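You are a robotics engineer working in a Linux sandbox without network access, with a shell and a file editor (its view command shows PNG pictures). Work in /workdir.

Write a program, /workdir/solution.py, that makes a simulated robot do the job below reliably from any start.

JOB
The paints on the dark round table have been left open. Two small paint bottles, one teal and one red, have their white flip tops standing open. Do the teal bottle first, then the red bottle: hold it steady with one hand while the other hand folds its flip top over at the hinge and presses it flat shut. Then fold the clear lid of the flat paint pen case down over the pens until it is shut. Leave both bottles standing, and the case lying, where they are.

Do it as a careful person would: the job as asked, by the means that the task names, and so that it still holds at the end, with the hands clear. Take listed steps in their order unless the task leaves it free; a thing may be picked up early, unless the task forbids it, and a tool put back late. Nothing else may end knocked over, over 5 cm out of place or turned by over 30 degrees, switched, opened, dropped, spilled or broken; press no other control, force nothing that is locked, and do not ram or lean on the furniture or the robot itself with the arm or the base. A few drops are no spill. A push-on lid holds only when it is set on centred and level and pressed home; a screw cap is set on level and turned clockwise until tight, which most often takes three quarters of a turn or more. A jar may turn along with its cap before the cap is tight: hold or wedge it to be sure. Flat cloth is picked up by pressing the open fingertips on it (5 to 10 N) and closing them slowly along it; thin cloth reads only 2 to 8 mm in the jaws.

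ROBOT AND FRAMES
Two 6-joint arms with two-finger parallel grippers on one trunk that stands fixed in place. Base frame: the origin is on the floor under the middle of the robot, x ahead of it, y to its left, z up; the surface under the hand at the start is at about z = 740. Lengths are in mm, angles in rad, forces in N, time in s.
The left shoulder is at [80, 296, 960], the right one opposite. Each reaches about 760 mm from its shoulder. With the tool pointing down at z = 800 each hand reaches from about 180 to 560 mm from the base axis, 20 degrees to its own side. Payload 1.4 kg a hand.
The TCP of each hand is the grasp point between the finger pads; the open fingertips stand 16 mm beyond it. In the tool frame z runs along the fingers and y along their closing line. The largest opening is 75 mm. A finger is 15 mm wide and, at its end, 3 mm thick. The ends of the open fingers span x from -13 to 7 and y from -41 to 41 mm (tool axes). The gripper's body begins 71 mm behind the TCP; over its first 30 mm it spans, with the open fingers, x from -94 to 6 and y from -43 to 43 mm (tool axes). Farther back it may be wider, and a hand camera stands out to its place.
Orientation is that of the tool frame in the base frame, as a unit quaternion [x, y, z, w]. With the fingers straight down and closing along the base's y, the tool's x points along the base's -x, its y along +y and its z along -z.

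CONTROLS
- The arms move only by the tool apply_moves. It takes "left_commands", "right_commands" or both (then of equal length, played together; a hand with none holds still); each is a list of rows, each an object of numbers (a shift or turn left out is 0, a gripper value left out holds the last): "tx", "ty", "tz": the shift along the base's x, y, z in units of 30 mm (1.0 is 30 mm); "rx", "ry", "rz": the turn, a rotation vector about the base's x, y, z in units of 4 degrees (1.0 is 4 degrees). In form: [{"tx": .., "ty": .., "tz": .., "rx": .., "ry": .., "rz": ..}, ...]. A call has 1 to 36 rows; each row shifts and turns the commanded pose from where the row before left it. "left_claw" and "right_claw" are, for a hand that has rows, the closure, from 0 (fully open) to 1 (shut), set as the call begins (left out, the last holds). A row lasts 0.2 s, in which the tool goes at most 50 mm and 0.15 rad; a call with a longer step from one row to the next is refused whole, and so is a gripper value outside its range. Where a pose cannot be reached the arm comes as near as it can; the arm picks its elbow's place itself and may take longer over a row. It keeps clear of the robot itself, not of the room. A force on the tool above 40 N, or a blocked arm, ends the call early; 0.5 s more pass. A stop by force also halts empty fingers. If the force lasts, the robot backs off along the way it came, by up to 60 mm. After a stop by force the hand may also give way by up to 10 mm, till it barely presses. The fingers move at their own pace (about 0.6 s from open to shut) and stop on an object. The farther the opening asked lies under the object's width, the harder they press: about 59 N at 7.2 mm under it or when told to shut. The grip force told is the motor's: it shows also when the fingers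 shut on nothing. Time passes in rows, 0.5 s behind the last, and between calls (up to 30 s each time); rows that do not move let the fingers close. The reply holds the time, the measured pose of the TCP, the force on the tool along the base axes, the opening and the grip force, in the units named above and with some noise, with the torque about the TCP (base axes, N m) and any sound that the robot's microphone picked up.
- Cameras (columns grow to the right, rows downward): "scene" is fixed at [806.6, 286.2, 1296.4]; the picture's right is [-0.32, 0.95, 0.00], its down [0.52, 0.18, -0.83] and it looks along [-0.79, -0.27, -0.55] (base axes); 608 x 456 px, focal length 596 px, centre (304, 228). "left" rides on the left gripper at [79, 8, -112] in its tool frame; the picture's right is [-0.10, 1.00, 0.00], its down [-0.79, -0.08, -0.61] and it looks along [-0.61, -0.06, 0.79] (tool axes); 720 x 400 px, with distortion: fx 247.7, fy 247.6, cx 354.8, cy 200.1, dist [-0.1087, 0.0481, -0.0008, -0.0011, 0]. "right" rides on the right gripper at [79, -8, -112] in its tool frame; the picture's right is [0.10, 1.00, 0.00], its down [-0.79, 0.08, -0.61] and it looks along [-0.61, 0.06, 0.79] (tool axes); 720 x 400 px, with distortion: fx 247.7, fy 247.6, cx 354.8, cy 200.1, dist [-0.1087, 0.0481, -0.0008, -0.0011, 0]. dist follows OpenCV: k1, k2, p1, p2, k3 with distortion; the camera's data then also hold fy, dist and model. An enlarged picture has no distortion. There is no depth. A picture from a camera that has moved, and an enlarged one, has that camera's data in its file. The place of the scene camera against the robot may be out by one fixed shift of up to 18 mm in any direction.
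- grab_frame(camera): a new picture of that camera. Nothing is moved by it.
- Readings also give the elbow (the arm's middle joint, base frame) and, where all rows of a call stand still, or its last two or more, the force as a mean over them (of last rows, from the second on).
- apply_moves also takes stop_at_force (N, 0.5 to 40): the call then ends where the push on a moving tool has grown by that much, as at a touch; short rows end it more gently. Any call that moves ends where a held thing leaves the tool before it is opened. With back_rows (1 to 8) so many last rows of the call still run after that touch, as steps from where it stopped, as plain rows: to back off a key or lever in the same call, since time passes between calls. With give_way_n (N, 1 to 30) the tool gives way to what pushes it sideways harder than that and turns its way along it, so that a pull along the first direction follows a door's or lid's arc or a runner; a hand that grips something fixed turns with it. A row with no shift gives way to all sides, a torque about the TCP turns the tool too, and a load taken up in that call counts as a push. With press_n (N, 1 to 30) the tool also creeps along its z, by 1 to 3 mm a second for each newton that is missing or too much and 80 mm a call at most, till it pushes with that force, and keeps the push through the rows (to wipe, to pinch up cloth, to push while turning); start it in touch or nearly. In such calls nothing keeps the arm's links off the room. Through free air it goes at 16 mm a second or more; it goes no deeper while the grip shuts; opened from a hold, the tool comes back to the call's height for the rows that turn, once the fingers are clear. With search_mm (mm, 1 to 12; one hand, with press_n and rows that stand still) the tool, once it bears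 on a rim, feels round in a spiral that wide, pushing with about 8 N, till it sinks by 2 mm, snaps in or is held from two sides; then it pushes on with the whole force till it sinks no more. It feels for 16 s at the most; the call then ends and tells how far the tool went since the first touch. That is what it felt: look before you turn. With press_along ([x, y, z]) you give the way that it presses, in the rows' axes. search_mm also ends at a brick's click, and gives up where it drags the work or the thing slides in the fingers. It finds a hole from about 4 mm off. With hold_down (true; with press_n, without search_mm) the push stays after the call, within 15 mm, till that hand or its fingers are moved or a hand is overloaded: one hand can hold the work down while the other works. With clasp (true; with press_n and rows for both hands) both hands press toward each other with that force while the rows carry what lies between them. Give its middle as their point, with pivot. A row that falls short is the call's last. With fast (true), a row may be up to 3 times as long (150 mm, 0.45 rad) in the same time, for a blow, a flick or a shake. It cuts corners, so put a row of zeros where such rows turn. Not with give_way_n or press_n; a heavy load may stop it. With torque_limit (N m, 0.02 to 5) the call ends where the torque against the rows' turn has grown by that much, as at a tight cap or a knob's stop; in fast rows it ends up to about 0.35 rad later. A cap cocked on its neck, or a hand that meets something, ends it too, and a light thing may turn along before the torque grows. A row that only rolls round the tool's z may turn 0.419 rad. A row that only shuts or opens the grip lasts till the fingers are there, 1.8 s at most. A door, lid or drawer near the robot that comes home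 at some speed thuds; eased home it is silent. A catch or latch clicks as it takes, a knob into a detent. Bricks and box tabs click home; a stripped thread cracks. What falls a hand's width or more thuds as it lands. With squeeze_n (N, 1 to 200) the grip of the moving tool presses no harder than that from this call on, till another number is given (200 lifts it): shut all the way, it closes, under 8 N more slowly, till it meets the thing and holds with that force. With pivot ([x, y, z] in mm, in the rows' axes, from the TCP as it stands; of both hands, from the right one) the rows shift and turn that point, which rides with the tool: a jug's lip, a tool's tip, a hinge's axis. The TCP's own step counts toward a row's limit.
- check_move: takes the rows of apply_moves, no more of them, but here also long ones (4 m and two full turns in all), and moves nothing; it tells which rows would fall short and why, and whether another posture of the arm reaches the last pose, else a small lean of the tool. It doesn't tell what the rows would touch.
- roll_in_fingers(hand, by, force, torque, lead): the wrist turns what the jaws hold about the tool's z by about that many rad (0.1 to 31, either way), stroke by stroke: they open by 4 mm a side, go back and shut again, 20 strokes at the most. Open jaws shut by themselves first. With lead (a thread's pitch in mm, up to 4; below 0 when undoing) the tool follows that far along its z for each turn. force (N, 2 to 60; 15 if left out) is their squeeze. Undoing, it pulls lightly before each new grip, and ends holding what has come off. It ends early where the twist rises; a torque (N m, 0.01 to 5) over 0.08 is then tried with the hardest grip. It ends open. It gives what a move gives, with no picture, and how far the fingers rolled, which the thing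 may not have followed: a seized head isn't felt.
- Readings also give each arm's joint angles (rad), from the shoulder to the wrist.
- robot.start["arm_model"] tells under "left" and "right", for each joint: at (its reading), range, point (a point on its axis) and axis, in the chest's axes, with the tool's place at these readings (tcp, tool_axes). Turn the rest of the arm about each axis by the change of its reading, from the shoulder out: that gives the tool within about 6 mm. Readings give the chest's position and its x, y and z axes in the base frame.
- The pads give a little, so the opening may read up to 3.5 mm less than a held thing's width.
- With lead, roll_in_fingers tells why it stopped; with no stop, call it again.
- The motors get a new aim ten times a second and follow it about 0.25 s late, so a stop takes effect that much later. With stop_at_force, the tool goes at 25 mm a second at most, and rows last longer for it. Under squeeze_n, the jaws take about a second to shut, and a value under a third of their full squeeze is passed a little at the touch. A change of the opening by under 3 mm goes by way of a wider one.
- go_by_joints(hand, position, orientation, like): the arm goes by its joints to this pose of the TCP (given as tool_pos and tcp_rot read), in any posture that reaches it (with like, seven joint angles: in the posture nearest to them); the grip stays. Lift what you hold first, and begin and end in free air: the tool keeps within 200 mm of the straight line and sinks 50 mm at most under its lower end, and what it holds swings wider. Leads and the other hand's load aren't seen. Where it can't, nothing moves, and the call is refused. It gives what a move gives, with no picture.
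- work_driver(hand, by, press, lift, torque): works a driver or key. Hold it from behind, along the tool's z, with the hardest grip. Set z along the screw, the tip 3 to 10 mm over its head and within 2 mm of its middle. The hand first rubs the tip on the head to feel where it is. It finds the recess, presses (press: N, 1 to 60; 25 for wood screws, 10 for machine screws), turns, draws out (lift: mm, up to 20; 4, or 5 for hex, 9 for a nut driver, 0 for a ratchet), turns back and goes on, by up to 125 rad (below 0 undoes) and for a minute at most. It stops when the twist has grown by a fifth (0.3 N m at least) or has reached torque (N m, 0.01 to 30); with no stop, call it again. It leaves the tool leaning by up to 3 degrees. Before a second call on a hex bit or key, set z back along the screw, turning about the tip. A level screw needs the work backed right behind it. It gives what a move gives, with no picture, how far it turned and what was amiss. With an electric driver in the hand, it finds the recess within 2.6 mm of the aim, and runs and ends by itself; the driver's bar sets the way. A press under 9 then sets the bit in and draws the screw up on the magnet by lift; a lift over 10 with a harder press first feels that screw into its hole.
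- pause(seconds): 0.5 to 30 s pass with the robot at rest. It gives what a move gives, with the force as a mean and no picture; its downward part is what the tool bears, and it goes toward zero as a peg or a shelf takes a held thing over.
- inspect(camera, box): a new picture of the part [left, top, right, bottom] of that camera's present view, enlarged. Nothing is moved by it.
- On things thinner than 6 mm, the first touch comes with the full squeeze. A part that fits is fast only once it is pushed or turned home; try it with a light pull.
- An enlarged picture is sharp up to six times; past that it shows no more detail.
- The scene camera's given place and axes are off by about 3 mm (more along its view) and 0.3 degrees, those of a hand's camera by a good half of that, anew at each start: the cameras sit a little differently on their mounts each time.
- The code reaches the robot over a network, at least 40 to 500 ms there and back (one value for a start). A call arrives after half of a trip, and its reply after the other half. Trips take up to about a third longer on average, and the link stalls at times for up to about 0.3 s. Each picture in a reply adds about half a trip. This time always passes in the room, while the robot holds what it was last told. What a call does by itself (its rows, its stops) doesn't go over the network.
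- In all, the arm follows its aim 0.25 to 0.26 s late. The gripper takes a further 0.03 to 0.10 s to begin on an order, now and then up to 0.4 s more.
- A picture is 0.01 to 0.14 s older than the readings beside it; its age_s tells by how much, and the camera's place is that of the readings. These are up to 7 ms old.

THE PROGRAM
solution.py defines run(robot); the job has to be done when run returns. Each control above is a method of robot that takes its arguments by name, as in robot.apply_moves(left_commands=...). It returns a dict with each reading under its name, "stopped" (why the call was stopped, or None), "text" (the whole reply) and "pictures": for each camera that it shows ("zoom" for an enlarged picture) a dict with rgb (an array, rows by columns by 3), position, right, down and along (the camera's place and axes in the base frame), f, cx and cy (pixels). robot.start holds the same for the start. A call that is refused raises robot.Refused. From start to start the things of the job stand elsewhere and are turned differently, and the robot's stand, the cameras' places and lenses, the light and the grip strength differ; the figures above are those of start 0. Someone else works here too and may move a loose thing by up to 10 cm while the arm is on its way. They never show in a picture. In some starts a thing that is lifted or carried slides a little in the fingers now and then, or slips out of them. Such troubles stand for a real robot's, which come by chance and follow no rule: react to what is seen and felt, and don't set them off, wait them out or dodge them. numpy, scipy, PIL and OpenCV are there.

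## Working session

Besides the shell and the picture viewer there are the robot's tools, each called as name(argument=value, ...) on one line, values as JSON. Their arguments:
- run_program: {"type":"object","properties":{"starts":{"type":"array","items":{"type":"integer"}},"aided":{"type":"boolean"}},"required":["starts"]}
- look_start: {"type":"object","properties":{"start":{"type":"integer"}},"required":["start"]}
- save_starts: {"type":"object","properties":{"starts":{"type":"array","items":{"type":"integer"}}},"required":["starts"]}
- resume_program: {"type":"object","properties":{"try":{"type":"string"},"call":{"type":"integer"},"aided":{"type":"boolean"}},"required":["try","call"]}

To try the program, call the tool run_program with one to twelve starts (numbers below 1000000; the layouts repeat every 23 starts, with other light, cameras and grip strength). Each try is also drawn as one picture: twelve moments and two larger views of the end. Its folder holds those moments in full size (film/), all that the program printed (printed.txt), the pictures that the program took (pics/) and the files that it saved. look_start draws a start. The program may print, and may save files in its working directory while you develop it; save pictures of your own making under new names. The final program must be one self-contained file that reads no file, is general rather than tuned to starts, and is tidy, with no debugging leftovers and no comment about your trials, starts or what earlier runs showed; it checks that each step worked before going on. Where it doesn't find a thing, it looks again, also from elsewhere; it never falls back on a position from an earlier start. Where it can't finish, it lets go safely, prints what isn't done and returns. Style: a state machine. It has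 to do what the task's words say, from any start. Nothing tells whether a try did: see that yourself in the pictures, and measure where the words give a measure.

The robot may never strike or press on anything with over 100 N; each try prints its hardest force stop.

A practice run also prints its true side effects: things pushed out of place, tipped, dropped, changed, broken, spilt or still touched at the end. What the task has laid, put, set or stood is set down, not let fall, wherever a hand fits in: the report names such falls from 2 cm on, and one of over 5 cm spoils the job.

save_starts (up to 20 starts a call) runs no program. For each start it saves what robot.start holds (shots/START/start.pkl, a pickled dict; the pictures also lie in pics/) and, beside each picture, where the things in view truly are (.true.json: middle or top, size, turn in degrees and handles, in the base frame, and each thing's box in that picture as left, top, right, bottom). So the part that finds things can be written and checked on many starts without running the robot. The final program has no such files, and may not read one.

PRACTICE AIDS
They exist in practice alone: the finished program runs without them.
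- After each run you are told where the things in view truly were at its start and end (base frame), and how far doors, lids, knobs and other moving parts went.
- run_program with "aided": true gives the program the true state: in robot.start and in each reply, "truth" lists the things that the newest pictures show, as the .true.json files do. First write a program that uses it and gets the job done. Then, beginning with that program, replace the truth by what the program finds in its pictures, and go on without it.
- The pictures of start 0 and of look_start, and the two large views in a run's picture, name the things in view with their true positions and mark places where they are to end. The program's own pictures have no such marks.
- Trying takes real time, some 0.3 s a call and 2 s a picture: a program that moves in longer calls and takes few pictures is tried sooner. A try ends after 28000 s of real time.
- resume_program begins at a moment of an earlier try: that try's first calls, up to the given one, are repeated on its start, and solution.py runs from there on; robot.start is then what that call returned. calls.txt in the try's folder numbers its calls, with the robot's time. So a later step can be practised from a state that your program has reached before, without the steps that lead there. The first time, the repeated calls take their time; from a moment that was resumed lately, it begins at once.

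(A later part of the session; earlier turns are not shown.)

View /workdir/end152_big.png

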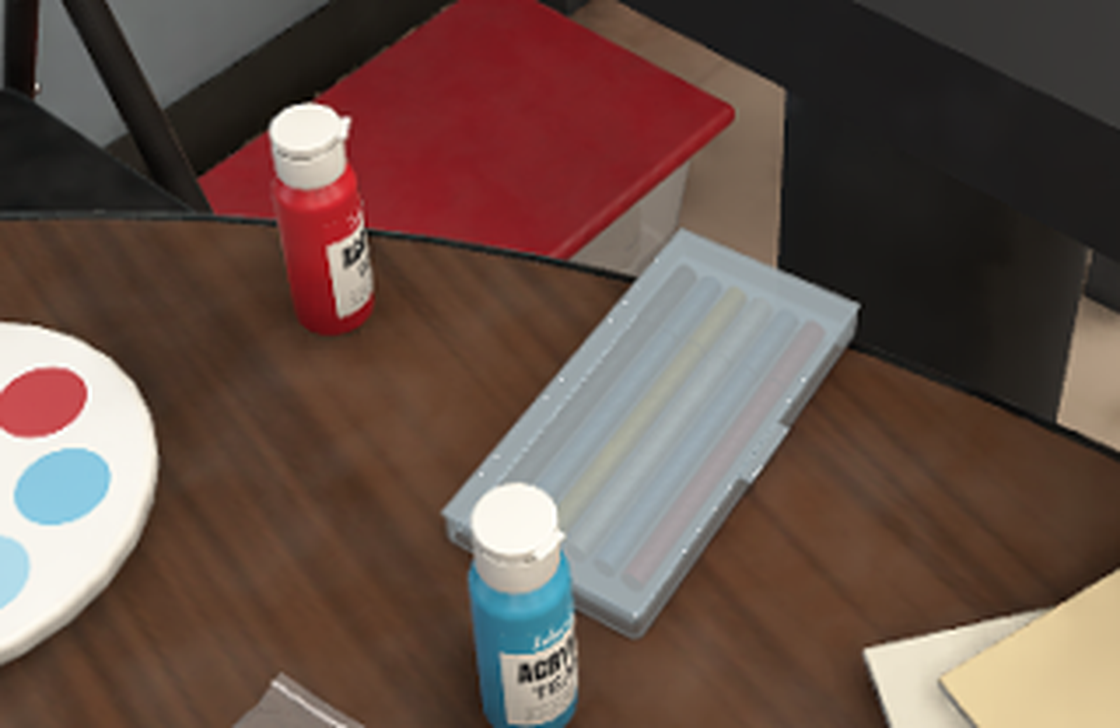

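View /workdir/ends023.png

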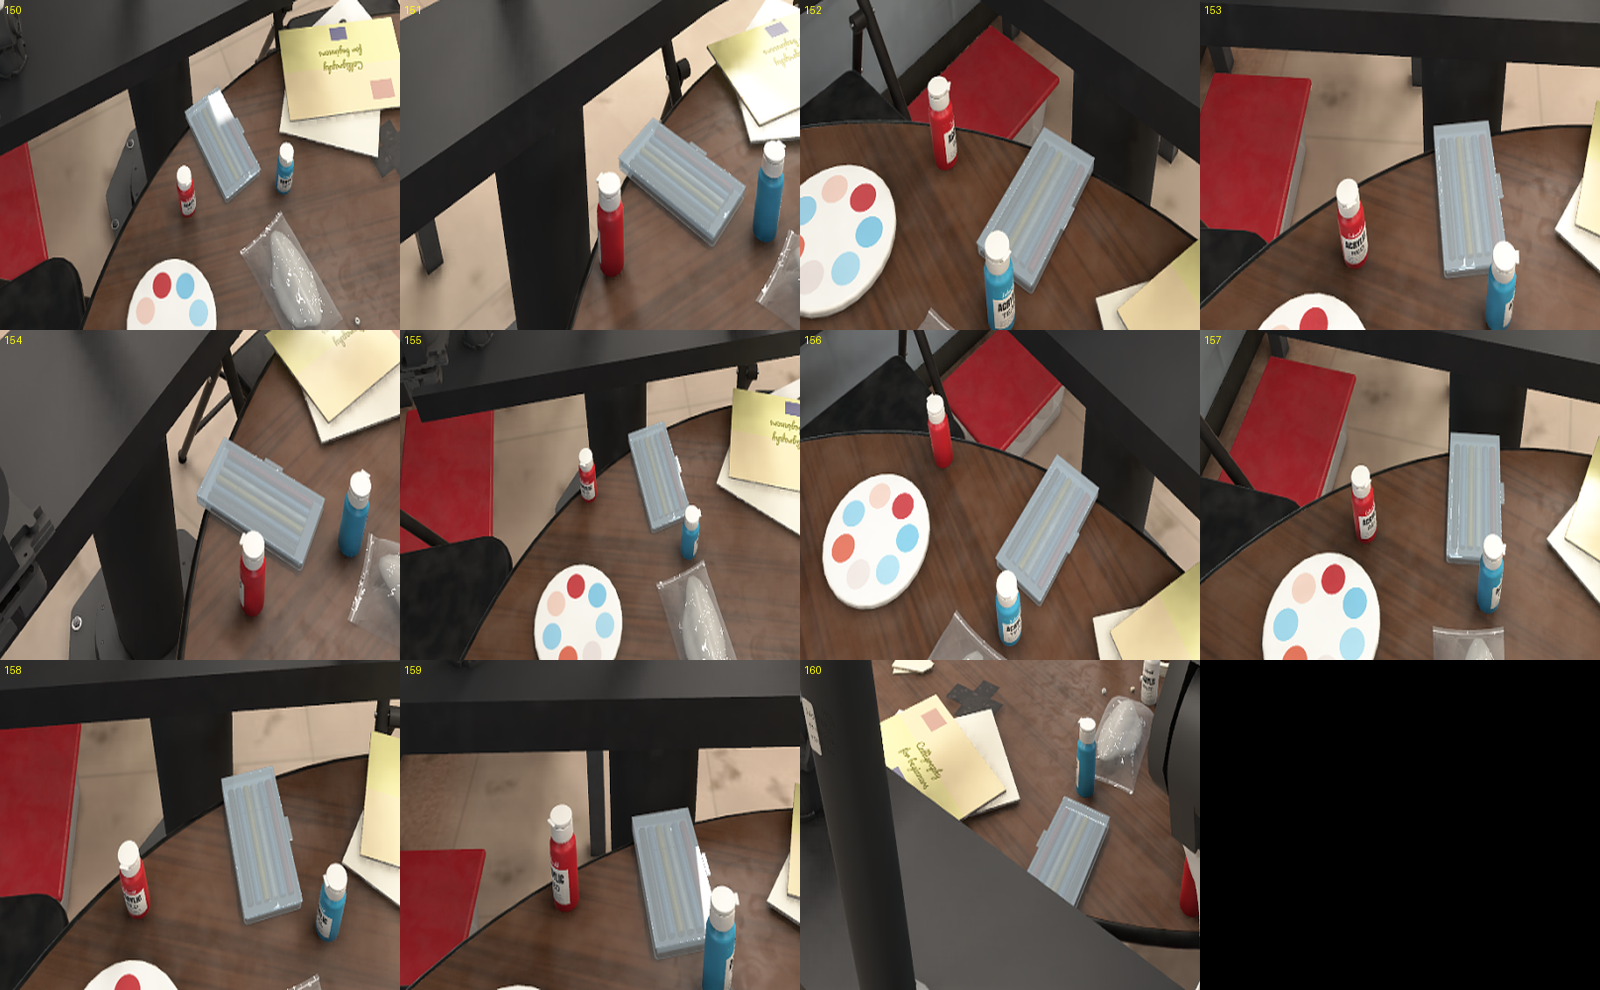

